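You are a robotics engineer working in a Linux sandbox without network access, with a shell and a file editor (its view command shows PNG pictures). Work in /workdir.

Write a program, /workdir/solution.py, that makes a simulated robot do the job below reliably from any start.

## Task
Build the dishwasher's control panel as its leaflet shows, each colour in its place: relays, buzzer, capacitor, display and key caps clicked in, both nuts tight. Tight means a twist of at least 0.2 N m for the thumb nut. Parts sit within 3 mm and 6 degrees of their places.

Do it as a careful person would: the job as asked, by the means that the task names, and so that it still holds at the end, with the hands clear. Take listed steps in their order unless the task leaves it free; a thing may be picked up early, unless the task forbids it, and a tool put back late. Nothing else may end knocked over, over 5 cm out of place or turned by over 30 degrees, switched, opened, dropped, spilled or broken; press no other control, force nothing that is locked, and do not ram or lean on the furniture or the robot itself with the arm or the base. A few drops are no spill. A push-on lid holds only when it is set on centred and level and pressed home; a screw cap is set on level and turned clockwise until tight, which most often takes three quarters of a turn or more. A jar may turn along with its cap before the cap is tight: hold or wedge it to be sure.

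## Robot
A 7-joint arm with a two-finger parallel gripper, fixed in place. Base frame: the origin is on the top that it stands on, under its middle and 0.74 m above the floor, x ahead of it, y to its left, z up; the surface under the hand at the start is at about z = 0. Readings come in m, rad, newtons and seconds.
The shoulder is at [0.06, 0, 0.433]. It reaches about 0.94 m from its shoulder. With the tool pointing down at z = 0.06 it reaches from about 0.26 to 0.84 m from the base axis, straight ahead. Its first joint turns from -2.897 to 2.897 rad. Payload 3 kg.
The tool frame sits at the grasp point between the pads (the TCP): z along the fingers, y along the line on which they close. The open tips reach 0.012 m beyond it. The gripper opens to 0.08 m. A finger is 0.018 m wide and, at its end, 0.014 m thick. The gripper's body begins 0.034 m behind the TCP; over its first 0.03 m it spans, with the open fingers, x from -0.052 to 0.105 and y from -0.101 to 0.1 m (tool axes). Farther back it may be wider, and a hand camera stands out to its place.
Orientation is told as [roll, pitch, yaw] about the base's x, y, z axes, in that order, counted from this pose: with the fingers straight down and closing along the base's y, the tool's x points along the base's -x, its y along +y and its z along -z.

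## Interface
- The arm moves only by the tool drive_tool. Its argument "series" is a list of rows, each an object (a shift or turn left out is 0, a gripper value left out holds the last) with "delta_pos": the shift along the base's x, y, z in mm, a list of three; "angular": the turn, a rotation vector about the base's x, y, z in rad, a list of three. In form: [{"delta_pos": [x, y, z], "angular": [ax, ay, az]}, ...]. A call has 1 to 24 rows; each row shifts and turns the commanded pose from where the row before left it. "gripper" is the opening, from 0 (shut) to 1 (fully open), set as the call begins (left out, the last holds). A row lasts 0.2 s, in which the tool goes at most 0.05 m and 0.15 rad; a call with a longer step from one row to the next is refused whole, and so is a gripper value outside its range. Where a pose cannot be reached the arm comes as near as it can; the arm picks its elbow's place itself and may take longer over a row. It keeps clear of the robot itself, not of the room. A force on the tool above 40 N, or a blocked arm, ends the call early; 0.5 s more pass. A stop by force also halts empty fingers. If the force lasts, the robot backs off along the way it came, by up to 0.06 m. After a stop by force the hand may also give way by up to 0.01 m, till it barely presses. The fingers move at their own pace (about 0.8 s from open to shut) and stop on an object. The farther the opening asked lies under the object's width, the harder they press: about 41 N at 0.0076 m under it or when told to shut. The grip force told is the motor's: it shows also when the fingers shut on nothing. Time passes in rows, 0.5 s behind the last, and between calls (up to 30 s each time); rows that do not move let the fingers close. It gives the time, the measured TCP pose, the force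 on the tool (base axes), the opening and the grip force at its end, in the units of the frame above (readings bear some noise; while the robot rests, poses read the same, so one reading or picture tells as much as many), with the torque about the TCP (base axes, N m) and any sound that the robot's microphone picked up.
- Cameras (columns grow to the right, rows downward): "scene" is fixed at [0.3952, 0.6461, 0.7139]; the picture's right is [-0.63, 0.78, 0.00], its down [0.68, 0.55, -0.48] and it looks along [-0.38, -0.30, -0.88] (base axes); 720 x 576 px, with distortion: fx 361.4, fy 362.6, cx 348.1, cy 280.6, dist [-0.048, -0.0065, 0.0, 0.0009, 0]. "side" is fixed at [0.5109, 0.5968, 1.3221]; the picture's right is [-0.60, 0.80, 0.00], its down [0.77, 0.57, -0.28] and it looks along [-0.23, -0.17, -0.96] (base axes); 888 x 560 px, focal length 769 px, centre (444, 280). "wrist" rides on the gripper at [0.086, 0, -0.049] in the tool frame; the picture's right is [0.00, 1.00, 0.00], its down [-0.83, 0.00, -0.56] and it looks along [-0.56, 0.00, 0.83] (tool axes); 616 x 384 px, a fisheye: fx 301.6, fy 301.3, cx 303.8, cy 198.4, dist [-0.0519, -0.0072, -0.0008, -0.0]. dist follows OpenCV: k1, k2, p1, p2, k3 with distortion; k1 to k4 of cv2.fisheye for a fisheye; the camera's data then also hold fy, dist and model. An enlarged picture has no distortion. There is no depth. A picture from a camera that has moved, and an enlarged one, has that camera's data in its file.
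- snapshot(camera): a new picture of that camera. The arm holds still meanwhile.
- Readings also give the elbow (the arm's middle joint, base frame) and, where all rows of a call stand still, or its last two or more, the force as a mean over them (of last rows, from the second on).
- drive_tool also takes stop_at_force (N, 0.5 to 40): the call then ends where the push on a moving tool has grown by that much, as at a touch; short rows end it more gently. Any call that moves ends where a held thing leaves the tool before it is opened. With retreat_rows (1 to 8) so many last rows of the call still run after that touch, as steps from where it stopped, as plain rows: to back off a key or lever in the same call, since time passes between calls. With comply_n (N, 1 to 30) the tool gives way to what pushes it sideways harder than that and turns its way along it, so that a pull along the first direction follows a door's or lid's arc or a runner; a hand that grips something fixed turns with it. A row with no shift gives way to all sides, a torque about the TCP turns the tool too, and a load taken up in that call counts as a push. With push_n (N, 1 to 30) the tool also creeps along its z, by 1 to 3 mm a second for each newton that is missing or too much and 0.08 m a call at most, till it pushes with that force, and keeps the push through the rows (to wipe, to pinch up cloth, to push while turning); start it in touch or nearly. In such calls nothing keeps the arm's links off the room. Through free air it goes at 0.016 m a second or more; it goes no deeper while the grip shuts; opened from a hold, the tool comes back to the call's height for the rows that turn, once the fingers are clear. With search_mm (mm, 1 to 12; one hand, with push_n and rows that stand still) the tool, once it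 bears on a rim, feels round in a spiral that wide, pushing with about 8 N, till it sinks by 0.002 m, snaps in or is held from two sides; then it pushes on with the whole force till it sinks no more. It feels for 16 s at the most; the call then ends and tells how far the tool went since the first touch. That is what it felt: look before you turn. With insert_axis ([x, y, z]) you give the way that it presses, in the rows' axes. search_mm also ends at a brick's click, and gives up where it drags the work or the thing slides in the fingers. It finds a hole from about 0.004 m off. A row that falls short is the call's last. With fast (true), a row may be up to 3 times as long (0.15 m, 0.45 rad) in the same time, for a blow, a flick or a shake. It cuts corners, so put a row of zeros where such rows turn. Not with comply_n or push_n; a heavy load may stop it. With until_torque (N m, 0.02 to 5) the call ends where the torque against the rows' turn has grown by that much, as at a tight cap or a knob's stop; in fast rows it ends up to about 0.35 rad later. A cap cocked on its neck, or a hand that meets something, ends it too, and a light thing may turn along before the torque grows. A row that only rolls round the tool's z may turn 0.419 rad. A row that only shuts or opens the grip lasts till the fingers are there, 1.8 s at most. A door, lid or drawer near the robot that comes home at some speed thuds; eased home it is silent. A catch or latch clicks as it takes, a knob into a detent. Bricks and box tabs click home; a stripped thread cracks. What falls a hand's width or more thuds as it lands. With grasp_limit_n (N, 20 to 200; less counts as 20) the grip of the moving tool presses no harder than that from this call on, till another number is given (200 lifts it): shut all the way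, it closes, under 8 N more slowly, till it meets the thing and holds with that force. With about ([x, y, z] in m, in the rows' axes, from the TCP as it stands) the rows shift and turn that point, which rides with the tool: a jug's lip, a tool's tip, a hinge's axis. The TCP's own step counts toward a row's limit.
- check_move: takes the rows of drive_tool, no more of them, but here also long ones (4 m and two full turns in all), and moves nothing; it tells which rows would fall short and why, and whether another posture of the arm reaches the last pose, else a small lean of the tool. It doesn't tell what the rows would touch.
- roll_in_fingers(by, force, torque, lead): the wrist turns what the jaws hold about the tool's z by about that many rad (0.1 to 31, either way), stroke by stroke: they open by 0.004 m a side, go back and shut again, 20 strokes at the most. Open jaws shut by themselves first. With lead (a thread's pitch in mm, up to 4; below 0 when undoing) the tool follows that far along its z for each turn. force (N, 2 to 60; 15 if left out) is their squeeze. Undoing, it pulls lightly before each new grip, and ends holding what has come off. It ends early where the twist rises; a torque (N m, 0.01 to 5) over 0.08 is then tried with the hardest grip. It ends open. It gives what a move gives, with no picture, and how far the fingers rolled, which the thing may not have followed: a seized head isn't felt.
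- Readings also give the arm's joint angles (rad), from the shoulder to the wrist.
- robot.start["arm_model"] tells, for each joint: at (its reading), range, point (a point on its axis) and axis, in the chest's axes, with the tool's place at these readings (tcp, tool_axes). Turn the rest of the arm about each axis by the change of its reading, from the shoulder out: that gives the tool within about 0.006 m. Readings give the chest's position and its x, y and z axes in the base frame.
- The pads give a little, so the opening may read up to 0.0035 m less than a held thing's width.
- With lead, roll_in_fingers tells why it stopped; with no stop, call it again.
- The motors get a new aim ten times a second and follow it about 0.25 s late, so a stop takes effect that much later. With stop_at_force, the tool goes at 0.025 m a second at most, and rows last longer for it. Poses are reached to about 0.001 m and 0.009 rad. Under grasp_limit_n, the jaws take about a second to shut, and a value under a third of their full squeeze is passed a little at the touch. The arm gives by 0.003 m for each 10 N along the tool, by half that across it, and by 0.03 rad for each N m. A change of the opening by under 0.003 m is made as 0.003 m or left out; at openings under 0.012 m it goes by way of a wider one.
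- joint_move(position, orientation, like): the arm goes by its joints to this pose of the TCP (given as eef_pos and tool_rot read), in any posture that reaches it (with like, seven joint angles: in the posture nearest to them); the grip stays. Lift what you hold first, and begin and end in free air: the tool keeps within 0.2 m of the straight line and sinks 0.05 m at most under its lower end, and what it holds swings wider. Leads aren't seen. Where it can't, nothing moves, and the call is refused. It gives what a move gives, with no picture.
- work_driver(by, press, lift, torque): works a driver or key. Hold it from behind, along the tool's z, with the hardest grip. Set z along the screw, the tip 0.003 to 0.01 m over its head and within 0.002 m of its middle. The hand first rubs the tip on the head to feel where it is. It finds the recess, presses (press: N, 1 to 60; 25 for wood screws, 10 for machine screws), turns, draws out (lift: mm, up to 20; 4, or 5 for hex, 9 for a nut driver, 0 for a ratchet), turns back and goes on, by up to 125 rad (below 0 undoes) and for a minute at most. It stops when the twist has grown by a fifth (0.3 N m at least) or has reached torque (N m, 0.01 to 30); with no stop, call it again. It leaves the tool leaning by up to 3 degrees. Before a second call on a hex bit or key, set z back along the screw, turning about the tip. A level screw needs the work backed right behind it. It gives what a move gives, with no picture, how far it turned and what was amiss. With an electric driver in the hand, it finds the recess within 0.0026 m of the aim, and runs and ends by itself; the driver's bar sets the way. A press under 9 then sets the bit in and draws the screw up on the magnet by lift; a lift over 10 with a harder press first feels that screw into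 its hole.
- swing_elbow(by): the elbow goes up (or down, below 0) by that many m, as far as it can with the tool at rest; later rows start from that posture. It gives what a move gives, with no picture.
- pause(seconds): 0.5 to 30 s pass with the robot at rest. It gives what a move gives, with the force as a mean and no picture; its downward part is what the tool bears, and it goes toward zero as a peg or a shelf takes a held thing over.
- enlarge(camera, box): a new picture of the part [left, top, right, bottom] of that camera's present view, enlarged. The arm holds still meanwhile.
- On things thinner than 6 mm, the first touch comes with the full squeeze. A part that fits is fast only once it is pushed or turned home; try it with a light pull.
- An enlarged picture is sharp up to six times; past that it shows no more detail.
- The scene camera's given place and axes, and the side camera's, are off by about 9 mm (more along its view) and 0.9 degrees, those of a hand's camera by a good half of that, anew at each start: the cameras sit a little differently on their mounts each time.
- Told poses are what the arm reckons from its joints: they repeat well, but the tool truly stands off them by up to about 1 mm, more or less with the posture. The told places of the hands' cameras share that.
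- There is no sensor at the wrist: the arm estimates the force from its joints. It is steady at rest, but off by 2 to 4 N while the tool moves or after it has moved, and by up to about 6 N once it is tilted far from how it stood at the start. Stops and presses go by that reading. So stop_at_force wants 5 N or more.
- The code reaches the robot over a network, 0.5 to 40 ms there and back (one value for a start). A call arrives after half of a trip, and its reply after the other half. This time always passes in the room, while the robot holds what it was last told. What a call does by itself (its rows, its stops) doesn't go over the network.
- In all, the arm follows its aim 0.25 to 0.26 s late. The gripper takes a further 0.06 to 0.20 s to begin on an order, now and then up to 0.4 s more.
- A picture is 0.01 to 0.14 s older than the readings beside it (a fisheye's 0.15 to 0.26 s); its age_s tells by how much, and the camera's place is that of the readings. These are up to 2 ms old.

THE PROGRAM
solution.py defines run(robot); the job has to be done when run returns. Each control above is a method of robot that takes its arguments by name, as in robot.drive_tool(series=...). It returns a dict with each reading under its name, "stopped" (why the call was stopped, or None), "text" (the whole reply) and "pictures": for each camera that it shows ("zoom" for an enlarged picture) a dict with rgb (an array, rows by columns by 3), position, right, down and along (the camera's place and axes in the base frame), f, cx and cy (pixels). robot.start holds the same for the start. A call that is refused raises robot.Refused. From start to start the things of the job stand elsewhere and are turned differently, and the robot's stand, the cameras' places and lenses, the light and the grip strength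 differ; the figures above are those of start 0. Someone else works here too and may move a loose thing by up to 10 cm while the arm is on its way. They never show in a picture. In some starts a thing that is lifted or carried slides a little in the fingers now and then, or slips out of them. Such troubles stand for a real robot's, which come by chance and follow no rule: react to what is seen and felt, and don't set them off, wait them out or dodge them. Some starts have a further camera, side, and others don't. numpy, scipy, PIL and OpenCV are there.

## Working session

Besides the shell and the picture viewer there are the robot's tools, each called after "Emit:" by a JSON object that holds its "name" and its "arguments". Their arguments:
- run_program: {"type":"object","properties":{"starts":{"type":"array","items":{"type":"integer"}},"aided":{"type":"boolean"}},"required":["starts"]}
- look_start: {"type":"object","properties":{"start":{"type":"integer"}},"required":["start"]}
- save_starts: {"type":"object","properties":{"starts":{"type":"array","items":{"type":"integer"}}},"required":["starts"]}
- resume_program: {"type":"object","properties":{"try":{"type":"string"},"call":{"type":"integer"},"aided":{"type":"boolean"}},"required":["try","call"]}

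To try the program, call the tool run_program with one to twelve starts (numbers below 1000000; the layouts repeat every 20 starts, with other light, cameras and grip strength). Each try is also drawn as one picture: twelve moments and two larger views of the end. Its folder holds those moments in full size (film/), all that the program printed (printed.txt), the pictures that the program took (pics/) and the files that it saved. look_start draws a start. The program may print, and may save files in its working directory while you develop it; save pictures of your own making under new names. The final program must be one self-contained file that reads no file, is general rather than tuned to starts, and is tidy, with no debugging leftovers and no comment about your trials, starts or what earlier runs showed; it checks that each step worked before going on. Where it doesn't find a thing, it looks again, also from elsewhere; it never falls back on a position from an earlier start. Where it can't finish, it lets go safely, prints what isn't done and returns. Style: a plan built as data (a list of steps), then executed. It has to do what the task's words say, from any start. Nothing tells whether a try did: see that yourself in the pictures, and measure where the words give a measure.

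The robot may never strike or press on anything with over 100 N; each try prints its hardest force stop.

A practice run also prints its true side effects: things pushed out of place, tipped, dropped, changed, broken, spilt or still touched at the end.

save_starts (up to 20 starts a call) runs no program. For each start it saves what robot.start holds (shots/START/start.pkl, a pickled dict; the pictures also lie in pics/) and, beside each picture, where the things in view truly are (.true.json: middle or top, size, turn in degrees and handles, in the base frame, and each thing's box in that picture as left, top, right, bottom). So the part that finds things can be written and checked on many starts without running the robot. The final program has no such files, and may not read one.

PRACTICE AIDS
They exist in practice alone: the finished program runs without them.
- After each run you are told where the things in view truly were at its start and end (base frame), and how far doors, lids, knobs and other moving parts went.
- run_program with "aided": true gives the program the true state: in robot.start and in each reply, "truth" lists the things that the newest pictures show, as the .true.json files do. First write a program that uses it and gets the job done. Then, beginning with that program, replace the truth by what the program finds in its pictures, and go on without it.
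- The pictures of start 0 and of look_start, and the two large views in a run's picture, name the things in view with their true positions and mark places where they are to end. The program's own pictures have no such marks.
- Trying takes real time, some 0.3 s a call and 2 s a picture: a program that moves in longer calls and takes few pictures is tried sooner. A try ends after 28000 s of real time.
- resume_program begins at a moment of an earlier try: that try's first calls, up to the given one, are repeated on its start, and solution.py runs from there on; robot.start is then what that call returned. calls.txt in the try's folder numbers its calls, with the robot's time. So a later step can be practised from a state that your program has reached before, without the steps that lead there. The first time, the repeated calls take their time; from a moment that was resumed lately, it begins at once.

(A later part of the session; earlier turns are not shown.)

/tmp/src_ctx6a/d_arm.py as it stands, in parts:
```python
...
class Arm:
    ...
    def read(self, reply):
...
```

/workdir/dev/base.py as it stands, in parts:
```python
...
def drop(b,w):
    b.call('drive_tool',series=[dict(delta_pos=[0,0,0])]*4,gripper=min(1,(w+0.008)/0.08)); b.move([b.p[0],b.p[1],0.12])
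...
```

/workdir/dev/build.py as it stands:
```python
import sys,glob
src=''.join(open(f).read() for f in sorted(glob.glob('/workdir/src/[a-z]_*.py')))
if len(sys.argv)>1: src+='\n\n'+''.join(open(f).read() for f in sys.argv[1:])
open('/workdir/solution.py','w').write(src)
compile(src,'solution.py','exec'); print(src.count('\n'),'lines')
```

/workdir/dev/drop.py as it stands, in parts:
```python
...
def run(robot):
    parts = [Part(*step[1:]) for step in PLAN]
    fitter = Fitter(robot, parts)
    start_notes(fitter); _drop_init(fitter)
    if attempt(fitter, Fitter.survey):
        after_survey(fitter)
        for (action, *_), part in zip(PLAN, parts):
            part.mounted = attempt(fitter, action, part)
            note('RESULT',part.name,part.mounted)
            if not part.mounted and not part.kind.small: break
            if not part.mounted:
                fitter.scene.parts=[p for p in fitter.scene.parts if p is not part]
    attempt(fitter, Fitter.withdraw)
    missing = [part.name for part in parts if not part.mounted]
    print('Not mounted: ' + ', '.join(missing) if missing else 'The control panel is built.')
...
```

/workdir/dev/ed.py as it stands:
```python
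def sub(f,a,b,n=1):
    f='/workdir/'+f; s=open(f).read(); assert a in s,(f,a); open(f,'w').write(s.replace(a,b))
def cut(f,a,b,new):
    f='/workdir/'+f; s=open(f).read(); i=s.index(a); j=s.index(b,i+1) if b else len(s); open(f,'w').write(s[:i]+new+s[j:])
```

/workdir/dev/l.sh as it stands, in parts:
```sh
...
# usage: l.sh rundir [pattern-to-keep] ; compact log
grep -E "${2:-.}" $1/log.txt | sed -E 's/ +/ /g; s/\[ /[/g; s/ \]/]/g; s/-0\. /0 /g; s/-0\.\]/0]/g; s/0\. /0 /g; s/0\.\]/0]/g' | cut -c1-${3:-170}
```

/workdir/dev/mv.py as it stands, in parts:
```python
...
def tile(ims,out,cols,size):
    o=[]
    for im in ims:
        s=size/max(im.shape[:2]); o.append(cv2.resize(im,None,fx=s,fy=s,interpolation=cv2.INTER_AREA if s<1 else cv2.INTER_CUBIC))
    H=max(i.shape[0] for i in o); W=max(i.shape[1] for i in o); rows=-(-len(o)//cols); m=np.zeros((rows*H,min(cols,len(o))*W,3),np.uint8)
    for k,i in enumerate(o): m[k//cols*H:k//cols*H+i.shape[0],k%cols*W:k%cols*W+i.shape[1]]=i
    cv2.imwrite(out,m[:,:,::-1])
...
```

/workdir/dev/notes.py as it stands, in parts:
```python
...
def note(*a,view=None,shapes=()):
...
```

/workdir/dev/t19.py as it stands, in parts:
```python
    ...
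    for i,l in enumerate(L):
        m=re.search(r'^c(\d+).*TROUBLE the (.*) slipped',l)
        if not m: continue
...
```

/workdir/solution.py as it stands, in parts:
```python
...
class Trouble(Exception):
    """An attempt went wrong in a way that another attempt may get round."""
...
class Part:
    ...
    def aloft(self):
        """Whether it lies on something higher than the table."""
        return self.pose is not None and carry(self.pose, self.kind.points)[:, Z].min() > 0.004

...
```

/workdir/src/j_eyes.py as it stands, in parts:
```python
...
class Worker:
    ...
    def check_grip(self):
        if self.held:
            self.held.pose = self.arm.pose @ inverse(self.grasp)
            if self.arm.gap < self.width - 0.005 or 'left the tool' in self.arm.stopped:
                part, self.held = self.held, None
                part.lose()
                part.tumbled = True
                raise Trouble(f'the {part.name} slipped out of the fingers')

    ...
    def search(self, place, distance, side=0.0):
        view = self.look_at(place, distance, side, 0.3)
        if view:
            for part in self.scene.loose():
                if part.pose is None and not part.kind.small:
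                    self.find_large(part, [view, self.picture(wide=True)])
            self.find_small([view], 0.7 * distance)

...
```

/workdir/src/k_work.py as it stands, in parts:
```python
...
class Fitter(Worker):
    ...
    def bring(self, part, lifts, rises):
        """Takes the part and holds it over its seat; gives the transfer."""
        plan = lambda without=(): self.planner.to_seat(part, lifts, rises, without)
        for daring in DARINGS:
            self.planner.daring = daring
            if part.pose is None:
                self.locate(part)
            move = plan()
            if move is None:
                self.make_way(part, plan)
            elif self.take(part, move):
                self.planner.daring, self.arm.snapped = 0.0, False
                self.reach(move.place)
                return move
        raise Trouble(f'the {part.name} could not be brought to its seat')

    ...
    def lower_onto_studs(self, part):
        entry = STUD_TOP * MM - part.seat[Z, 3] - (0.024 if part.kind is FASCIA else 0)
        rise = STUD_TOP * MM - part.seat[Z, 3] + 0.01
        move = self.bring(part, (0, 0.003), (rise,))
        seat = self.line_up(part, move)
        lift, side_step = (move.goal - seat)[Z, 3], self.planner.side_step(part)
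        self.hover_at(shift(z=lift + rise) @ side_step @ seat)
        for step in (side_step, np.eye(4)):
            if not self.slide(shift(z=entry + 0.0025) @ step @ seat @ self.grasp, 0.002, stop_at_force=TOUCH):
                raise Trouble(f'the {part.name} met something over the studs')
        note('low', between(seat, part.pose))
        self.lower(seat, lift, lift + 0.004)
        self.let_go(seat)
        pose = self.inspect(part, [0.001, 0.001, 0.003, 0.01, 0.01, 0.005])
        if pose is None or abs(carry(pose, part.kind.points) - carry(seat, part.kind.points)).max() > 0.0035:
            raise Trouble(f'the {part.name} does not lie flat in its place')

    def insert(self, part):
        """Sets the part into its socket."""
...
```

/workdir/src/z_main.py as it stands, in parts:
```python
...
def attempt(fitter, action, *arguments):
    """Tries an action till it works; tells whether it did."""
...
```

```bash
cd /workdir && PYTHONPATH=dev python3 - <<'E'
from ed import *
sub('src/k_work.py','''> 0.0035:
            raise Trouble(f'the {part.name} does not lie flat in its place')''','''> 0.0035:
            part.pose, part.tumbled = seat if pose is None else pose, True
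            raise Trouble(f'the {part.name} does not lie flat in its place')''')
sub('src/k_work.py',"            move = plan()\n","            move = None if part.kind.small and part.aloft() else plan()\n")
E
python3 dev/build.py; python3 -m pyflakes solution.py 2>&1 | grep -v "undefined name '\(note\|truth_of\|dump_fallen\|NOTE\|time\|start_notes\|after_survey\)'" | head; export OMP_NUM_THREADS=1 OPENBLAS_NUM_THREADS=1; (FLIP=1 timeout 500 python3 dev/dry.py 3 | sed 's/\[UN:[a-z_ 0-9]*\]/u/g' | tail -3 | cut -c1-400) & (timeout 500 python3 dev/t23.py 46 2>&1 | tail -3; SLIP=0.1 timeout 400 python3 dev/dry.py 13 | sed 's/\[UN:[a-z_ 0-9]*\]/u/g' | tail -3 | cut -c1-400); wait
```

```text
2012 lines
python3.13: No module named pyflakes
    print(s,name,None if pose is None else (pose[:3,3]*1000,pose[Z,:3]),np.array(true)*1000,'%.0fs'%(time.time()-t))
                                            ~~~~^^^^^^
TypeError: tuple indices must be integers or slices, not tuple
3 None black relay:ssss buzzer:ssss 955 35s
13 None black relay:[slip] blue relay:s[slip]s[slip] orange relay:s[slip] capacitor:sssss display:s[slip] right nut:[slip] redC:s[slip]sss 899 30s
```

```bash
cd /workdir && python3 - <<'E'
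s=open('dev/drop.py').read()
s=s.replace("            part.mounted = attempt(fitter, action, part)\n","""            try: part.mounted = attempt(fitter, action, part)
            except Exception:
                import traceback; note('CRASH',*traceback.format_exc().split('\\n')[-6:])
""")
open('dev/drop.py','w').write(s)
E
python3 dev/build.py dev/notes.py dev/drop.py
```

```text
2118 lines
```

Emit:
{"name": "run_program", "arguments": {"starts": [23,28,33,38,41,46], "aided": true}}

```text
start 23: the program ran to its end; ended at 4610 s after 2142 calls; force stops 0; side effects: none; picture: runs/031_start23/film.png
truly, at the start (base frame, m): circuit board middle [0.276, 0.069, 0.012], turned 156.0 degrees; panel fascia middle [-0.125, -0.333, 0.021], turned -158.0 degrees; black relay middle [0.538, -0.115, 0.011], turned -130.0 degrees; blue relay middle [0.474, 0.068, 0.011], turned -71.0 degrees; orange relay middle [0.531, -0.045, 0.011], turned -5.0 degrees; display module middle [0.301, -0.243, 0.012], turned -91.0 degrees; round buzzer middle [0.554, 0.016, 0.008], turned -166.0 degrees; brown capacitor middle [0.417, -0.021, 0.007], turned -125.0 degrees; red key cap middle [0.321, -0.172, 0.008], turned 44.0 degrees; white key cap middle [0.16, -0.38, 0.008], turned 76.0 degrees; yellow key cap middle [0.091, -0.454, 0.008], turned 144.0 degrees; purple key cap middle [0.091, -0.365, 0.008], turned 179.0 degrees; green key cap middle [0.053, -0.544, 0.008], turned -15.0 degrees; thumb nut middle [0.247, -0.281, 0.008], turned -71.0 degrees; thumb nut middle [-0.047, -0.476, 0.008], turned -99.0 degrees
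truly, at the end (base frame, m): circuit board middle [0.171, -0.172, 0.03], turned -135.0 degrees; panel fascia middle [0.171, -0.173, 0.045], turned -135.0 degrees; display module middle [0.206, -0.105, 0.034], turned -135.0 degrees; red key cap middle [0.171, -0.14, 0.047], turned -135.0 degrees; white key cap middle [0.111, -0.117, 0.008], turned 66.0 degrees; yellow key cap middle [0.128, -0.183, 0.047], turned -134.0 degrees; purple key cap middle [0.107, -0.204, 0.047], turned -135.0 degrees; green key cap middle [0.086, -0.225, 0.047], turned 45.0 degrees; thumb nut middle [0.252, -0.086, 0.058], turned 56.0 degrees; thumb nut middle [0.101, -0.268, 0.057], turned 114.0 degrees; panel leaflet middle [0.408, -0.404, 0.133], turned -135.0 degrees
Not mounted: capacitor, display, white key cap

start 28: the program ran to its end; ended at 4578 s after 2266 calls; force stops 3, the hardest at 51 N; side effects: none; picture: runs/031_start28/film.png
truly, at the start (base frame, m): circuit board middle [0.274, 0.129, 0.012], turned -11.0 degrees; panel fascia middle [-0.137, -0.333, 0.021], turned -146.0 degrees; black relay middle [0.385, -0.173, 0.011], turned 128.0 degrees; blue relay middle [0.438, -0.042, 0.011], turned -81.0 degrees; orange relay middle [0.485, 0.046, 0.011], turned -171.0 degrees; display module middle [0.259, -0.241, 0.012], turned 37.0 degrees; round buzzer middle [0.329, -0.184, 0.008], turned 178.0 degrees; brown capacitor middle [0.407, -0.078, 0.007], turned -168.0 degrees; red key cap middle [-0.051, -0.515, 0.008], turned 168.0 degrees; white key cap middle [0.179, -0.308, 0.008], turned -160.0 degrees; yellow key cap middle [0.034, -0.383, 0.008], turned -133.0 degrees; purple key cap middle [0.24, -0.355, 0.008], turned -152.0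 degrees; green key cap middle [0.115, -0.508, 0.008], turned -108.0 degrees; thumb nut middle [0.19, -0.573, 0.008], turned 1.0 degrees; thumb nut middle [0.129, -0.346, 0.008], turned 60.0 degrees
truly, at the end (base frame, m): circuit board middle [0.171, -0.172, 0.03], turned -135.0 degrees; panel fascia middle [0.171, -0.172, 0.045], turned -135.0 degrees; black relay middle [0.253, -0.12, 0.031], turned 45.0 degrees; blue relay middle [0.232, -0.142, 0.031], turned -135.0 degrees; orange relay middle [0.21, -0.163, 0.031], turned -135.0 degrees; display module middle [0.206, -0.105, 0.033], turned -135.0 degrees; round buzzer middle [0.154, -0.219, 0.029], turned -47.0 degrees; red key cap middle [0.171, -0.14, 0.047], turned -135.0 degrees; white key cap middle [0.149, -0.161, 0.047], turned 45.0 degrees; yellow key cap middle [-0.029, -0.365, 0.014], turned -105.0 degrees; purple key cap middle [0.107, -0.203, 0.047], turned 46.0 degrees; green key cap middle [0.086, -0.225, 0.047], turned 45.0 degrees; thumb nut middle [0.101, -0.268, 0.057], turned 113.0 degrees; thumb nut middle [0.252, -0.086, 0.058], turned -91.0 degrees; panel leaflet middle [0.405, -0.409, 0.133], turned -135.0 degrees
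Not mounted: white key cap, yellow key cap

start 33: the program ran to its end; ended at 3141 s after 1674 calls; force stops 0; side effects: none; picture: runs/031_start33/film.png
truly, at the start (base frame, m): circuit board middle [0.407, 0.114, 0.012], turned -136.0 degrees; panel fascia middle [-0.12, -0.308, 0.021], turned -145.0 degrees; black relay middle [0.599, -0.132, 0.011], turned 46.0 degrees; blue relay middle [0.274, -0.028, 0.011], turned -150.0 degrees; orange relay middle [0.271, -0.309, 0.011], turned -127.0 degrees; display module middle [0.46, -0.135, 0.012], turned 64.0 degrees; round buzzer middle [0.372, -0.099, 0.008], turned 133.0 degrees; brown capacitor middle [0.562, -0.081, 0.007], turned -8.0 degrees; red key cap middle [-0.046, -0.586, 0.008], turned -51.0 degrees; white key cap middle [0.124, -0.364, 0.008], turned 134.0 degrees; yellow key cap middle [0.192, -0.366, 0.008], turned -114.0 degrees; purple key cap middle [0.358, -0.241, 0.008], turned 166.0 degrees; green key cap middle [0.143, -0.481, 0.008], turned 126.0 degrees; thumb nut middle [0.262, -0.221, 0.008], turned -132.0 degrees; thumb nut middle [0.17, -0.544, 0.008], turned 142.0 degrees
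truly, at the end (base frame, m): circuit board middle [0.171, -0.172, 0.03], turned -135.0 degrees; panel fascia middle [0.171, -0.171, 0.045], turned -135.0 degrees; black relay middle [0.253, -0.12, 0.031], turned -135.0 degrees; blue relay middle [0.232, -0.142, 0.031], turned -135.0 degrees; orange relay middle [0.21, -0.163, 0.031], turned -135.0 degrees; display module middle [0.206, -0.105, 0.033], turned -135.0 degrees; round buzzer middle [0.154, -0.219, 0.029], turned 148.0 degrees; red key cap middle [0.171, -0.14, 0.047], turned -135.0 degrees; white key cap middle [0.182, -0.157, 0.064], turned -148.0 degrees; yellow key cap middle [0.128, -0.182, 0.047], turned 45.0 degrees; purple key cap middle [0.107, -0.203, 0.047], turned -135.0 degrees; green key cap middle [0.086, -0.225, 0.047], turned -133.0 degrees; thumb nut middle [0.252, -0.086, 0.058], turned 125.0 degrees; thumb nut middle [0.101, -0.268, 0.057], turned -127.0 degrees; panel leaflet middle [0.404, -0.404, 0.133], turned -135.0 degrees
Not mounted: white key cap

start 38: the program ran to its end; ended at 2158 s after 1234 calls; force stops 1, the hardest at 58 N; side effects: none; picture: runs/031_start38/film.png
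truly, at the start (base frame, m): circuit board middle [0.247, 0.072, 0.012], turned -29.0 degrees; panel fascia middle [-0.098, -0.3, 0.021], turned -118.0 degrees; black relay middle [0.301, -0.261, 0.011], turned -177.0 degrees; blue relay middle [0.501, -0.036, 0.011], turned -123.0 degrees; orange relay middle [0.272, -0.216, 0.011], turned 49.0 degrees; display module middle [0.51, 0.027, 0.012], turned -52.0 degrees; round buzzer middle [0.438, 0.132, 0.008], turned -150.0 degrees; brown capacitor middle [0.45, -0.142, 0.007], turned -124.0 degrees; red key cap middle [0.039, -0.533, 0.008], turned 92.0 degrees; white key cap middle [0.034, -0.411, 0.008], turned -163.0 degrees; yellow key cap middle [0.15, -0.334, 0.008], turned -139.0 degrees; purple key cap middle [0.189, -0.388, 0.008], turned 90.0 degrees; green key cap middle [0.004, -0.456, 0.008], turned -50.0 degrees; thumb nut middle [0.195, -0.577, 0.008], turned 38.0 degrees; thumb nut middle [0.21, -0.311, 0.008], turned -145.0 degrees; panel leaflet middle [0.404, -0.404, 0.133], turned -135.0 degrees
truly, at the end (base frame, m): circuit board middle [0.171, -0.172, 0.03], turned -135.0 degrees; panel fascia middle [0.171, -0.172, 0.045], turned -135.0 degrees; black relay middle [0.253, -0.121, 0.031], turned 45.0 degrees; blue relay middle [0.231, -0.142, 0.031], turned -135.0 degrees; orange relay middle [0.21, -0.163, 0.031], turned -135.0 degrees; display module middle [0.206, -0.105, 0.033], turned -135.0 degrees; red key cap middle [0.171, -0.14, 0.047], turned -135.0 degrees; white key cap middle [0.149, -0.162, 0.047], turned -132.0 degrees; yellow key cap middle [0.128, -0.183, 0.047], turned -136.0 degrees; purple key cap middle [0.107, -0.204, 0.047], turned 43.0 degrees; green key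 cap middle [0.086, -0.225, 0.047], turned -135.0 degrees; thumb nut middle [0.101, -0.268, 0.057], turned 71.0 degrees; thumb nut middle [0.252, -0.086, 0.058], turned 83.0 degrees; panel leaflet middle [0.415, -0.411, 0.133], turned -138.0 degrees
The control panel is built.

start 41: the simulator could not run this start; take another

start 46: the program ran to its end; ended at 1970 s after 1155 calls; force stops 2, the hardest at 40 N; side effects: none; picture: runs/031_start46/film.png
truly, at the start (base frame, m): circuit board middle [0.046, 0.674, 0.012], turned 23.0 degrees; panel fascia middle [0.247, -0.007, 0.021], turned -74.0 degrees; black relay middle [0.495, 0.604, 0.011], turned 3.0 degrees; blue relay middle [0.36, 0.617, 0.011], turned -7.0 degrees; orange relay middle [0.213, 0.559, 0.011], turned 166.0 degrees; display module middle [0.068, 0.435, 0.012], turned 134.0 degrees; round buzzer middle [0.471, 0.695, 0.008], turned -62.0 degrees; brown capacitor middle [0.419, 0.557, 0.007], turned 174.0 degrees; red key cap middle [0.327, 0.369, 0.008], turned 29.0 degrees; white key cap middle [0.449, -0.023, 0.008], turned 45.0 degrees; yellow key cap middle [0.349, 0.228, 0.008], turned 32.0 degrees; purple key cap middle [0.435, 0.117, 0.008], turned 96.0 degrees; green key cap middle [0.374, 0.362, 0.008], turned 6.0 degrees; thumb nut middle [0.411, 0.184, 0.008], turned -168.0 degrees; thumb nut middle [0.363, 0.445, 0.008], turned -124.0 degrees
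truly, at the end (base frame, m): circuit board middle [0.243, 0.35, 0.03], turned -90.0 degrees; panel fascia middle [0.243, 0.35, 0.045], turned -90.0 degrees; black relay middle [0.264, 0.444, 0.031], turned -90.0 degrees; blue relay middle [0.264, 0.414, 0.031], turned 90.0 degrees; orange relay middle [0.264, 0.384, 0.031], turned 90.0 degrees; display module middle [0.22, 0.422, 0.033], turned -90.0 degrees; round buzzer middle [0.264, 0.304, 0.029], turned 163.0 degrees; brown capacitor middle [0.264, 0.267, 0.031], turned -30.0 degrees; red key cap middle [0.22, 0.372, 0.047], turned 90.0 degrees; white key cap middle [0.22, 0.342, 0.047], turned 90.0 degrees; yellow key cap middle [0.22, 0.312, 0.047], turned 89.0 degrees; purple key cap middle [0.22, 0.282, 0.047], turned -88.0 degrees; green key cap middle [0.22, 0.252, 0.047], turned 89.0 degrees; thumb nut middle [0.261, 0.232, 0.057], turned 97.0 degrees; thumb nut middle [0.239, 0.468, 0.058], turned 20.0 degrees; panel leaflet middle [0.575, 0.348, 0.133], turned -89.0 degrees
The control panel is built.
```

```bash
cd /workdir; ls runs | grep 031; for s in 23 28 33 38 46; do echo "== $s"; grep -E "STOP|TROUBLE|DROPP|CRASH|RESULT.*False|ledge" runs/031_start$s/log.txt | sed -E 's/ +/ /g; s/stopped in row [0-9]+: //; s/the force on the tool passed its limit//; s/\(the readings.*//; s/TROUBLE the/T/; s/slipped out of the fingers/slipped/; s/ [0-9]+s$//' | cut -c1-90 | tr '\n' ';' | cut -c1-2600; echo; done
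```

```text
031_start23
031_start28
031_start33
031_start38
031_start41
031_start46
== 23
c210 DROPPING capacitor seat [113.1 19.9 82.2];c213 T capacitor slipped (test);c228 #17 ledge capacitor 1 [ 148.6 -242.9 27.9];c271 #25 ledge capacitor 2 [ 148.6 -243.8 27.3];c271 T capacitor could not be brought to its seat;c271 T capacitor could not be brought to its seat;c271 T capacitor could not be brought to its seat;c271 T capacitor could not be brought to its seat;c271 T capacitor could not be brought to its seat;c271 T capacitor could not be brought to its seat;c271 T capacitor could not be brought to its seat;c271 RESULT capacitor False;c305 T display does not click in this way round;c326 #29 ledge display 3 [199.8 -98.2 33.1];c370 #34 ledge display 4 [ 27.1 -102.2 105.9];c383 #35 ledge display 5 [121. -59.3 110.8];c383 T display was not found;c403 #36 ledge display 6 [ 58.2 -107.2 106.9];c447 #39 ledge display 7 [ 259.1 -129.3 59.7];c461 #40 ledge display 8 [ 54.1 -106.7 110.4];c461 T display was not found;c477 #41 ledge display 9 [120.3 -61.4 109.4];c521 #48 ledge display 10 [ 262.9 -128.3 52.3];c533 #49 ledge display 11 [207. -92.3 40.2];c533 T display was not found;c552 #50 ledge display 12 [121. -63.1 110.7];c598 #55 ledge display 13 [132.1 -63.9 109. ];c610 #56 ledge display 14 [199.1 -97.6 38.8];c610 T display was not found;c632 #57 ledge display 15 [124.3 -59.8 117.8];c678 #64 ledge display 16 [119.7 -63.3 104.7];c690 #65 ledge display 17 [199.6 -97.4 38. ];c690 T display was not found;c710 #66 ledge display 18 [198.9 -97.9 39.1];c756 #73 ledge display 19 [ 29.3 -102.7 107.9];c770 #74 ledge display 20 [120.7 -61.4 111.6];c770 T display was not found;c789 #75 ledge display 21 [262.1 -69. 15.4];c832 #80 ledge display 22 [ 108.6 -294.1 25.6];c844 #81 ledge display 23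 [121.4 -63.1 112. ];c844 T display was not found;c844 RESULT display False;c886 STOP joint_move the held thing left the tool; the commanded pose is now the measured ;c886 T left nut slipped;c907 DROPPING left nut seat [-140.7 -9.4 111.9];c910 T left nut slipped (test);c1287 DROPPING white key cap seat [ 23.2 -52.2 103.9];c1290 T white key cap slipped (test);c1307 #123 ledge white key cap 24 [ 115.5 -284.1 59. ];c1317 T grip on the white key cap is not as planned;c1334 #124 ledge white key cap 25 [ 220.6 -177.4 51.3];c1380 #125 ledge white key cap 26 [228.5 -62.8 50.9];c1389 T grip on the white key cap is not as planned;c1406 #126 ledge white key cap 27 [237.4 -62.1 54.8];c1451 #127 ledge white key cap 28 [231.9 -64.2 60.9];c1458 T grip on the white key cap is not as planned;c1477 #128 ledge white key cap 29 [233.8 -60.6 57.8];c1485 T grip on the white key cap is not as planned

== 28
c35 DROPPING circuit board lift [-285.7 -139.7 35.3];c38 T circuit board slipped (test);c122 STOP drive_tool  at 44 N ;c186 STOP drive_tool  at 51 N ;c286 DROPPING display seat [-36.8 11.1 83.9];c289 T display slipped (test);c304 #23 ledge display 1 [ 195.3 -137.7 38.3];c346 #25 ledge display 2 [ 195.8 -137. 36.7];c356 #26 ledge display 3 [ 196.6 -138.9 40.3];c437 STOP drive_tool  at 51 N ;c439 T display does not click in this way round;c460 #36 ledge display 4 [199.1 -96.5 31.2];c503 #40 ledge display 5 [ 258.3 -130.9 70. ];c515 #41 ledge display 6 [ 203.7 -101.3 34.8];c531 T display met something on its way down;c538 T display met something on its way down;c608 T hand met something on its way to the display;c809 DROPPING right nut seat [130.7 -8.1 111.7];c812 T right nut slipped (test);c827 #68 ledge right nut 7 [ 71.7 -260.6 57.6];c872 #72 ledge right nut 8 [ 72.2 -262.3 57.4];c1024 DROPPING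 red key cap seat [-69.1 -42.8 103.5];c1027 T red key cap slipped (test);c1042 #81 ledge red key cap 9 [ 203.7 -104.2 59.1];c1093 T red key cap does not click in this way round;c1219 T white key cap does not click in this way round;c1228 STOP drive_tool the held thing left the tool; the commanded pose is now the me [ 1.5;c1228 T white key cap slipped;c1245 #95 ledge white key cap 10 [230.9 -68.1 57.3];c1291 #96 ledge white key cap 11 [ 117.4 -282.5 54.5];c1298 T grip on the white key cap is not as planned;c1314 #97 ledge white key cap 12 [ 209.9 -189.2 64.9];c1361 #98 ledge white key cap 13 [ 281. -109.6 59.9];c1371 T grip on the white key cap is not as planned;c1390 #99 ledge white key cap 14 [230.6 -60.7 52.3];c1436 #100 ledge white key cap 15 [ 63.5 -233.3 56.9];c1448 #101 ledge white key cap 16 [ 197.3 -200.5 58.4];c1448 T white key cap was not found;c1464 #102 ledge white key cap 17 [225.2 -64.8 51.5];c1510 #103 ledge white key cap 18 [ 57.5 -227.3 50.7];c1522 #104 ledge white key cap 19 [ 185.4 -209.5 51.3];c1530 T grip on the white key cap is not as planned;c1549 #106 ledge white key cap 20 [ 111.9 -281. 59.9];c1557 T grip on the white key cap is not as planned;c1574 #107 ledge white key cap 21 [ 170.1 -224.2 52.5];c1619 #108 ledge white key cap 22 [225.3 -65.5 51.5];c1631 #109 ledge white key cap 23 [ 197.4 -200.8 58.6];c1631 T white key cap was not found;c1631 RESULT white key cap False;c1676 T yellow key cap does not go into its place;c1718 T yellow key cap does not click in this way round;c1727 T hand met something on its way to the yellow key cap;c1746 #118 ledge yellow key cap 24 [ 125.2 -184.2 50.1];c1798 #119 ledge yellow key cap 25 [ 126.4 -183.6 47

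== 33
c54 T circuit board does not go into its place;c106 DROPPING black relay seat [-75.6 25.6 82.2];c109 T black relay slipped (test);c124 #9 ledge black relay 1 [ 244.9 -133.4 35.6];c341 STOP joint_move the held thing left the tool; the commanded pose is now the measured ;c341 T display slipped;c469 T left nut is not screwed down;c531 DROPPING right nut seat [158.7 5.4 111.2];c534 T right nut slipped (test);c693 T red key cap does not click in this way round;c786 T hand met something on its way to the white key cap;c828 DROPPING white key cap seat [ -5.1 -2.3 104.1];c831 T white key cap slipped (test);c846 #62 ledge white key cap 2 [ 111. -277.7 58.7];c854 T grip on the white key cap is not as planned;c869 #63 ledge white key cap 3 [ 193. -205.2 54.2];c916 #64 ledge white key cap 4 [ 119.7 -280.5 56.7];c924 T grip on the white key cap is not as planned;c941 #65 ledge white key cap 5 [ 214.6 -183.1 63.1];c988 #66 ledge white key cap 6 [235. -63.7 53.3];c997 T grip on the white key cap is not as planned;c1016 #67 ledge white key cap 7 [223.8 -65.2 52.1];c1081 #68 ledge white key cap 8 [ 113.4 -284.9 50.2];c1093 #69 ledge white key cap 9 [228.4 -63.8 51.3];c1093 T white key cap was not found;c1111 #70 ledge white key cap 10 [237.9 -61.8 54.9];c1156 #71 ledge white key cap 11 [ 176.5 -109.8 52.7];c1164 T grip on the white key cap is not as planned;c1181 #72 ledge white key cap 12 [ 197.3 -200.1 58. ];c1225 #73 ledge white key cap 13 [ 280.6 -119.5 56.3];c1236 #74 ledge white key cap 14 [228.5 -69.3 57. ];c1236 T white key cap was not found;c1236 RESULT white key cap False;c1325 STOP joint_move the held thing left the tool; the commanded pose is now the measured;c1325 T purple key cap slipped;c1360 T purple key cap does not click in this way round;c1393 STOP joint_move the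 held thing left the tool; the commanded pose is now the measured;c1393 T purple key cap slipped;c1446 T purple key cap does not click in this way round;c1571 T green key cap does not click in this way round;

== 38
c35 DROPPING circuit board lift [-226.6 -119.7 35.5];c38 T circuit board slipped (test);c98 STOP drive_tool  at 58 N ;c120 DROPPING blue relay seat [-102. 43.8 81.8];c123 T blue relay slipped (test);c139 #8 ledge blue relay 1 [268. -75.8 13.2];c515 DROPPING right nut seat [152.7 -2.5 110.4];c518 T right nut slipped (test);c649 #46 ledge red key cap 2 None;c699 T red key cap does not go into its place;c741 T red key cap does not click in this way round;c917 T yellow key cap does not click in this way round;c1024 DROPPING purple key cap seat [ 69.8 -40.1 102. ];c1027 T purple key cap slipped (test);c1042 #80 ledge purple key cap 3 [ 92.5 -192.4 64.1];c1090 T purple key cap does not click in this way round;

== 46
c66 DROPPING black relay seat [-76.5 1.8 81.5];c69 T black relay slipped (test);c81 #5 ledge black relay 1 [246. 425.8 36.7];c91 STOP joint_move the held thing left the tool; the commanded pose is now the measured o;c91 T black relay slipped;c146 T hand met something on its way to the black relay;c205 STOP drive_tool  at 40 N ;c355 DROPPING fascia lift [179.4 1.5 70.5];c358 T fascia slipped (test);c405 DROPPING left nut seat [-149. 14.7 111.9];c408 T left nut slipped (test);c421 STOP drive_tool the held thing left the tool; the commanded pose is now the me [-0.7 ;c421 T left nut slipped;c436 STOP drive_tool the held thing left the tool; the commanded pose is now the me [ 0.5 ;c436 T left nut slipped;c455 STOP joint_move the held thing left the tool; the commanded pose is now the measured ;c455 T left nut slipped;c725 DROPPING red key cap seat [-49.9 -6.5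 103.6];c728 T red key cap slipped (test);c740 #59 ledge red key cap 2 [237.6 397. 64.8];c775 STOP drive_tool  at 40 N ;c942 T purple key cap does not click in this way round;c1077 T green key cap does not click in this way round;
```

```bash
cd /workdir && show(){ awk -v a=$2 -v b=$3 '{n=substr($1,2)+0} n>=a&&n<=b' runs/031_start$1/log.txt | grep -v "REFUSED\|  grasp\|  fallen" | sed -E 's/ +/ /g; s/\[ /[/g; s/ \]/]/g; s/-?0\. /0 /g; s/-?0\.\]/0]/g; s/stopped in row/row/; s/the force on the tool/F/' | cut -c1-${4:-150}; }; declare -f show > dev/show.sh; echo 23; show 23 272 305; echo 28; show 28 420 439; echo 33; show 33 44 80; echo; grep -h " feel " runs/031*/log.txt | sed -E 's/^c[0-9]+ +//; s/\[.*//' | sort | uniq -c
```

```text
23
c276 #26 sight left nut 0.6935 [247.1 -280.3 7.6] [0 0 1.]
c276 #27 refit display 0.8116 [-0.9 0.3 -0.4]mm [0 0 0.2]deg
c280 grip display 0.0493 0.05 [-0.1 -0.3 0.7]mm [-0.1 0 0.1]deg
c291 #28 in hand display 0.502 [-0.6 0.1 2.2]mm [0 0 0]deg
c293 lower display -6.939e-18 row 15: t [0.7 -0.5 2.5]mm [0.1 -0.1 -0.1]deg [0.3 0.3 1.6]
c303 press row 14: F changed by as much [-0.5 -0.1 5.]mm [-0.4 -0.2 0.2]deg [-0.8 0.7 4.2]
c305 clicked display False [('display module', [0.206, -0.105, 0.036], -135.0, 7)]
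c305 TROUBLE the display does not click in this way round 1836s
28
c423 #35 in hand display 0.4948 [0 1.4 -0.2]mm [-0.1 0 0]deg
c425 lower display 0 row 14: t [0.3 0.2 4.6]mm [0 0 0]deg [0.3 0 0.2]
c426 feel it sank and bears again, or is held from t [-0.7 -1.4 3.5]
c427 lower display 0 [-0.9 2. -0.9]mm [0.3 0.3 0]deg [0.2 -0.6 -0.5]
c437 STOP drive_tool row 14: F passed its limit at 51 N (the readings [0.1 -0.2 0.3]
c437 press row 14: F passed its limit at [-0.1 0 -0.8]mm [-0.1 0.1 0.2]deg [0.1 -0.2 0.3]
c439 clicked display False [('display module', [0.206, -0.103, 0.032], -135.0, 180)]
c439 TROUBLE the display does not click in this way round 773s
33
c46 #3 in hand circuit board 0.45 [0 0 0]mm [0 0 0]deg
c49 low [0 -0.6 47.2]mm [-0.2 -0.2 -0.1]deg
c50 lower circuit board 1.039e-08 row 3: th [0.3 -0.3 46.9]mm [-0.1 -0.2 -0.1]deg [0.1 0.1 -1.4]
c51 feel it sank and bears again, or is held from t [-2.5 0 1.4]
c52 lower circuit board 1.039e-08 row 2: th [-2.9 -0.3 24.1]mm [8.1 -4.2 -0.1]deg [-0.9 -0.1 1.7]
c53 feel it sank and bears again, or is held from t [-2.7 0.3 1.]
c54 lower circuit board 1.039e-08 row 2: th [-2.6 0.2 23.2]mm [8.5 -4.6 -0.7]deg [-0.4 1.5 -1.7]
c54 TROUBLE the circuit board does not go into its place 117s
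c61 #4 in hand circuit board 0.45 [0 0 0]mm [0 0 0]deg
c62 set down circuit board [-0.5 0.1 -0.4]mm [0 0.4 0.2]deg 0
c69 #5 refit circuit board 0.7349 [1. 0 0.2]mm [0 0 0]deg
c73 grip circuit board 0.0257 0.026 [0.1 -0.1 0.2]mm [0 -0.2 0.1]deg
c80 #6 in hand circuit board 0.6405 [-0.1 -0.5 -0.4]mm [0.1 0 -0.2]deg

      5 feel  
     37 feel it sank and bears again, or is held from t 
      3 feel the force on the tool changed by as much a 
      1 feel the force on the tool passed its limit at  
```

```bash
cd /workdir && . dev/show.sh; echo 28; show 28 356 423 | grep -v "set down\|grip"; echo 28b; show 28 1195 1230; echo 33; show 33 425 475 | grep -v twist; echo 38; show 38 680 700;  grep -B1 -A2 "feel the force on the tool passed" runs/031*/log.txt | cut -c1-200 | sed 's/runs.031_//'
```

```text
28
c356 #26 ledge display 3 [196.6 -138.9 40.3]
c371 #27 in hand display 0.6541 [-4. 0.1 2.7]mm [0.1 0 -0.1]deg
c381 #28 sight display 0.9967 [436.2 -53.8 10.6] [0 -1. 0]
c381 #29 refit display 0.9967 [-3.7 -8.7 -0.4]mm [0 0 -0.3]deg
c387 #30 refit display 1.013 [0 0.1 0]mm [0 0 0.1]deg
c397 #31 in hand display 0.795 [-0.1 1.1 -0.9]mm [0 0 0]deg
c407 #32 sight display 0.9424 [432.4 -39.9 12.] [0 0 1.]
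c407 #33 refit display 0.9424 [-6.6 4.7 0]mm [0 0 -0.1]deg
c412 #34 refit display 0.903 [0 0 0.1]mm [0 0 0.2]deg
c423 #35 in hand display 0.4948 [0 1.4 -0.2]mm [-0.1 0 0]deg
28b
c1198 grip white key cap 0.0189 0.02 [0.2 0.4 0.7]mm [0.1 0.1 -0.2]deg
c1205 #94 in hand white key cap 0.5827 [0.6 1.5 -1.8]mm [0 0 0]deg
c1207 lower white key cap 0.008 row 13: t [-0.2 -0.1 16.2]mm [0 -0.3 0.1]deg [-0.8 -1. -1.5]
c1208 feel it sank and bears again, or is held from t [0.2 -1.6 0.5]
c1209 lower white key cap 0.008 [-1.7 1.2 7.]mm [0.6 -1.6 0]deg [-0.2 -1.1 -2.]
c1217 press [-0.1 -0.1 -0.8]mm [0 0.1 0.1]deg [1. -1.7 12.4]
c1219 clicked white key cap False [('white key cap', [0.149, -0.161, 0.047], 46.0, 180)]
c1219 TROUBLE the white key cap does not click in this way round 2361s
c1227 grip white key cap 0.0199 0.02129 [-0.3 0.5 0.9]mm [0 0.1 -0.5]deg
c1228 STOP drive_tool row 4: the held thing left the tool; the commanded pose is now the me [1.5 0 -2.6]
c1228 TROUBLE the white key cap slipped out of the fingers 2373s
33
c468 #34 seated left nut 0.7229 [-0.1 0.2 4.]mm [0 0 30]deg
c469 nut 0001000111 [('thumb nut', [0.252, -0.086, 0.061], -68.0, 0)]
c469 TROUBLE the left nut is not screwed down 698s
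38
c682 #50 sight red key cap 0.9895 [-115.9 -365.9 14.1] [0 0 1.]
c682 #51 refit red key cap 0.9895 [-3. 3.9 0.1]mm [0 0 0.1]deg
c686 grip red key cap 0.0192 0.02 [-0.2 -0.4 -0.2]mm [0.2 0 0]deg
c693 #52 in hand red key cap 0.9865 [0 0.3 -0.4]mm [0 0 0]deg
c695 lower red key cap 0.008 row 12: t [0.6 -0.1 16.8]mm [-0.1 -0.2 0]deg [1.1 -1.5 2.5]
c696 feel [0 0.7 12.8]
c697 lower red key cap 0.008 row 2: th [5.5 0.4 16.4]mm [0 0.1 0.7]deg [-1.4 0.7 1.]
c698 feel [-2.6 -1.7 7.9]
c699 lower red key cap 0.008 row 2: th [9.6 6.2 16.7]mm [0 0.1 0.7]deg [-0.5 -1.9 0.7]
c699 TROUBLE the red key cap does not go into its place 1046s
start46/log.txt-c775  STOP drive_tool stopped in row 3: the force on the tool passed its limit at 40 N (the readings a [1.7 0.2 2.2]
start46/log.txt:c775  feel the force on the tool passed its limit at  [1.7 0.2 2.2]
start46/log.txt-c776  lower red key cap 0.008  [-0.7  1.5  7.2]mm [ 0.1 -0.  -0.2]deg [ 0.6 -0.5  0.1]
start46/log.txt-c783  press stopped in row 21: the force on the tool changed by as much  [ 0.  -0.1 -0.2]mm [-0.2 -0.   0.1]deg [1.5 0.6 1.4]
```

```bash
cd /workdir && python3 - <<'E'
import sys,cv2; sys.path.insert(0,'dev'); from mv import tile
F=[('33',3),('23',28),('28',33),('28',34),('23',25),('33',62),('23',123),('28',95)]
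tile([cv2.imread(f'runs/031_start{s}/n{n:03d}.jpg')[:,:,::-1] for s,n in F],'pics/m1.png',4,400)
E
```

```text
(no output)
```

View /workdir/pics/m1.png

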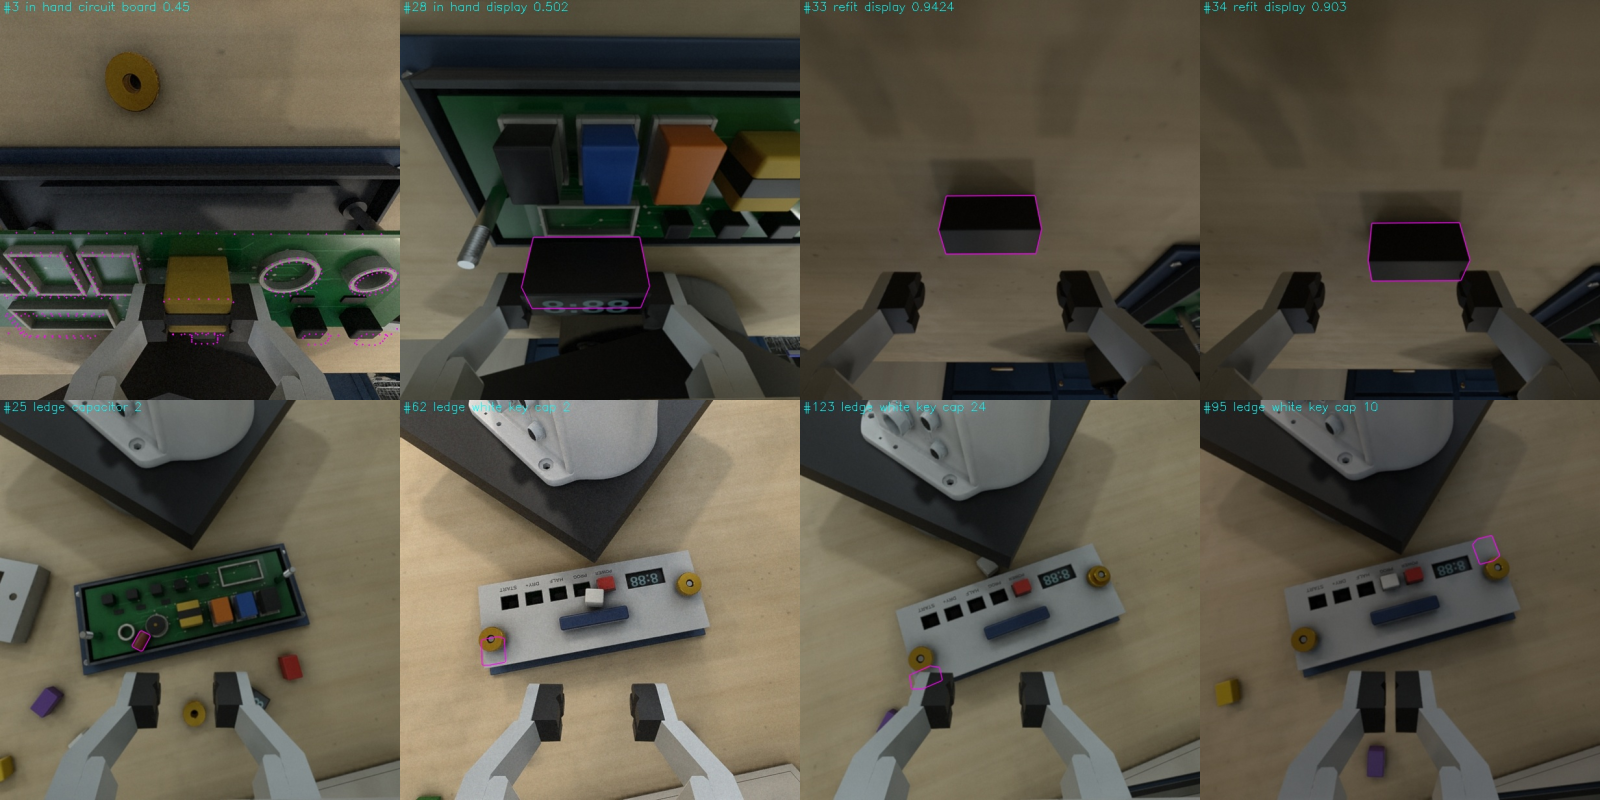

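```bash
cd /workdir && . dev/show.sh; echo 28; show 28 1660 2270 125 | grep -v "set down\|grip y\|twist\|sight" | head -48; echo 33; show 33 395 500 120| grep "twist\|nut\|lower\|feel" | sed -E 's/^c[0-9]+ //; s/\]deg 0.0[0-9]+/]/' | head -24
```

```text
28
c1670 #114 in hand yellow key cap 0.9057 [0 1.6 -0.4]mm [0 0 0]deg
c1672 lower yellow key cap 0.008 row 13: t [0.1 0.2 16.1]mm [0.1 0.3 -0.1]deg [1. -0.7 1.1]
c1673 feel it sank and bears again, or is held from t [1.5 -0.9 -1.3]
c1674 lower yellow key cap 0.008 row 3: th [-1.9 0.4 14.3]mm [1.2 -1.2 0.6]deg [0.3 -1.3 -0.2]
c1675 feel F changed by as much a [0.7 -3.3 -0.3]
c1676 lower yellow key cap 0.008 row 3: th [-1.7 1.1 13.9]mm [2. -2.1 0.3]deg [0.6 -3.3 -0.4]
c1676 TROUBLE the yellow key cap does not go into its place 4115s
c1682 #115 in hand yellow key cap 0.9137 [0.1 1. 0.2]mm [0 0 0]deg
c1690 #116 refit yellow key cap 0.9462 [-0.2 -1. 0.3]mm [0 0 -0.1]deg
c1702 #117 in hand yellow key cap 0.9585 [0 1.2 0.2]mm [0 0 0]deg
c1704 lower yellow key cap 0.008 row 13: t [0.4 -0.2 15.9]mm [0 0.1 0.1]deg [1.3 -2.1 -1.4]
c1705 feel it sank and bears again, or is held from t [0.4 -0.9 -1.5]
c1706 lower yellow key cap 0.008 row 2: th [-1.8 0.5 12.9]mm [1.9 -1.6 0.3]deg [0.9 -1.5 -1.9]
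c1716 press row 21: F changed by as much [0.5 -0.1 -0.9]mm [0 0.1 0.1]deg [1.5 -2. 0.5]
c1718 clicked yellow key cap False [('yellow key cap', [0.128, -0.183, 0.047], 45.0, 180)]
c1718 TROUBLE the yellow key cap does not click in this way round 4165s
c1727 TROUBLE the hand met something on its way to the yellow key cap 4171s
c1746 #118 ledge yellow key cap 24 [125.2 -184.2 50.1]
c1798 #119 ledge yellow key cap 25 [126.4 -183.6 47.5]
c1806 TROUBLE the hand met something on its way to the yellow key cap 4340s
c1826 #120 ledge yellow key cap 26 [127.2 -183.5 48.]
c1833 TROUBLE the hand met something on its way to the yellow key cap 4402s
c1855 #121 ledge yellow key cap 27 [131.5 -187.7 54.]
c1899 #122 ledge yellow key cap 28 [131.2 -179.4 54.7]
c1910 #123 ledge yellow key cap 29 [127.2 -183.1 47.6]
c1917 TROUBLE the hand met something on its way to the yellow key cap 4649s
c1937 #124 ledge yellow key cap 30 [125.2 -188.4 68.1]
c1980 #125 ledge yellow key cap 31 [127.4 -184.2 47.8]
c1989 TROUBLE the hand met something on its way to the yellow key cap 4812s
c2008 #126 ledge yellow key cap 32 [127.9 -186.4 67.9]
c2052 #127 ledge yellow key cap 33 [124.2 -184.2 50.8]
c2069 #128 in hand yellow key cap 0.45 [0 0 0]mm [0 0 0]deg
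c2070 TROUBLE the yellow key cap met something on its way down 5001s
c2070 RESULT yellow key cap False
c2075 #129 in hand yellow key cap 0.5037 [-2.6 0.9 2.5]mm [0 0 0]deg
c2076 TROUBLE the yellow key cap met something on its way down 5006s
c2081 #130 in hand yellow key cap 0.5228 [-2.5 0.6 1.8]mm [0 0 0]deg
c2082 TROUBLE the yellow key cap met something on its way down 5011s
c2087 #131 in hand yellow key cap 0.567 [-2.9 0.6 1.7]mm [0 0 0]deg
c2088 TROUBLE the yellow key cap met something on its way down 5017s
c2093 #132 in hand yellow key cap 0.5929 [-2.2 0.1 1.3]mm [0 0 0]deg
c2094 TROUBLE the yellow key cap met something on its way down 5023s
c2102 #133 in hand yellow key cap 0.5397 [-2.1 -0.2 2.1]mm [0 0 0]deg
c2103 TROUBLE the yellow key cap met something on its way down 5032s
c2108 #134 in hand yellow key cap 0.6387 [-1.2 0.3 1.]mm [0 0 0]deg
c2109 TROUBLE the yellow key cap met something on its way down 5037s
c2114 #135 in hand yellow key cap 0.5387 [0 0.1 0.2]mm [0 0 0]deg
c2122 #136 refit purple key cap 0.9844 [0.9 0.2 -0.7]mm [0 0 -0.6]deg
33
#32 refit left nut 0.8862 [1.1 -0.7 0.2]mm [0 0 0]deg
grip left nut 0.0252 0.02654 [0.6 -0.6 0.4]mm [-0.2 0.2 0.1]deg
#33 in hand left nut 0.7498 [0 0.6 0.5]mm [0 0 0]deg
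lower left nut 0.003 row 7: th [0.8 0.4 14.6]mm [-0.3 -0.1 0]deg [-0.3 1.1 0.1]
feel it sank and bears again, or is held from t [-1. -0.2 1.4]
lower left nut 0.003 row 3: th [-0.7 -0.8 9.4]mm [-0.3 -0.1 0]deg [-0.6 -0.3 0.9]
twist False [-0.1 -0.4 -0.1]mm [0.2 0 -160.4] [-0.2 -3.2 7.]
twist False [0 -0.9 -0.2]mm [0 -0.2 -160.3] [0.5 -2.6 3.7]
twist False [0.2 -1.1 -0.3]mm [-0.1 -0.3 -160.4] [-1.1 -2.1 3.]
twist True [0 0.3 0.8]mm [-0.1 -0.1 -12.1] [-0.5 0.1 0.4]
twist False [0.1 -0.9 -0.7]mm [-0.2 0 -160.2] [-1.1 -2.5 6.5]
twist False [0 -1.4 -1.1]mm [-0.1 -0.2 -160.2] [-1.2 -2. 3.5]
twist False [-0.1 -0.4 -0.6]mm [-0.1 -0.2 -160.1] [-2.1 -0.1 7.3]
twist True [0.1 -0.1 -0.5]mm [-0.1 0.2 -42.9] [-0.6 2.1 0.1]
twist True [0.1 -0.3 -0.5]mm [-0.2 -0.1 -82.1] [-0.9 0.3 0.5]
twist True [-0.4 -0.4 -0.5]mm [-0.2 0 -92.2] [-1. 0.9 0.6]
twist False [-0.3 -0.5 -0.5]mm [-0.1 0.1 -80.1] [-0.3 0.5 7.3]
#34 seated left nut 0.7229 [-0.1 0.2 4.]mm [0 0 30]deg
nut 0001000111 [('thumb nut', [0.252, -0.086, 0.061], -68.0, 0)]
TROUBLE the left nut is not screwed down 698s
twist False [-0.1 -0.5 -0.2]mm [-0.1 0.1 -160.2] [-1.1 -0.5 2.3]
twist False [0.2 -0.8 -0.2]mm [-0.3 0 -160.1] [-2.1 -2.1 5.1]
twist False [-0.1 -0.5 -0.2]mm [-0.1 -0.1 -160.1] [-1.5 -0.1 4.9]
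twist False [-0.2 -0.4 -0.4]mm [-0.3 0 -160.2] [-4.2 0.5 4.2]
```

```bash
cd /workdir && cat runs/02[68]*/log.txt runs/031*/log.txt | python3 -c "
import sys,re
cur=[]
for l in sys.stdin:
    m=re.search(r'twist (\w+) \[.*?\]mm \[(.*?)\]deg',l)
    if m: cur.append(('T' if m.group(1)=='True' else '')+str(round(-float(m.group(2).split()[2]))))
    m=re.search(r'seated \w+ nut (\S+) \[(.*?)\]',l)
    if m:
        s=' '.join(cur); s=re.sub(r'((?:1[56]\d |12\d |9\d ){2,})',lambda k:'(%dx) '%len(k.group(1).split()),s+' '); print(s,'| dz',m.group(2).split()[2]); cur=[]
"
```

```text
(13x) T86 T0 T57 80  | dz 0.8
(13x) T85 T4 T3 80  | dz 0.5
(13x) T72 T13 T14 80  | dz 0.6
(13x) T146 T4 T3 80  | dz 0.9
(13x) T76 T4 T3 T9  | dz 0.1
(13x) T78 T10 T9 T13  | dz 0.8
(9x) T67 (4x) T6 T1 T2 80  | dz 0.6
(5x) T19 160 T75 (3x) T48 (3x) T132 T43 T12 79  | dz -0.2
(2x) T117 (2x) T12 (8x) T109 T20 T24 T54  | dz 2.5
160 T5 T27 T2 70  | dz 1.3
(13x) T158 T6 T10 T71  | dz 1.1
(13x) T84 T4 T0 80  | dz 0.4
(13x) T82 T5 T18 80  | dz 0.5
(8x) T102 (6x) T118 (3x) T55 T24 T25 95  | dz 1.2
(13x) T89 T20 T23 80  | dz 0.9
(7x) T20 (6x) T111 T14 (2x) T15 T17 T15 79  | dz 0.9
(13x) T79 T11 T2 80  | dz -5.3
(13x) T111 T6 T20 T54  | dz 0.4
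(13x) T100 160 T19 160 T17 T17 80  | dz -0.9
(13x) T90 T26 T4 80  | dz -1.1
(3x) T12 (3x) T43 T82 T92 80  | dz 4.
(5x) T103 T76 T10 80  | dz 1.1
(7x) T11 (6x) T117 T4 T22 80  | dz 1.
(8x) T30 (2x) T64 (2x) T141 T17 T16 T25  | dz -0.6
(6x) T72 (7x) T15 T9 T2 T7  | dz -0.9
(13x) T84 T28 T2 80  | dz 0.2
(13x) T98 T38 T10 80  | dz -0.5
```

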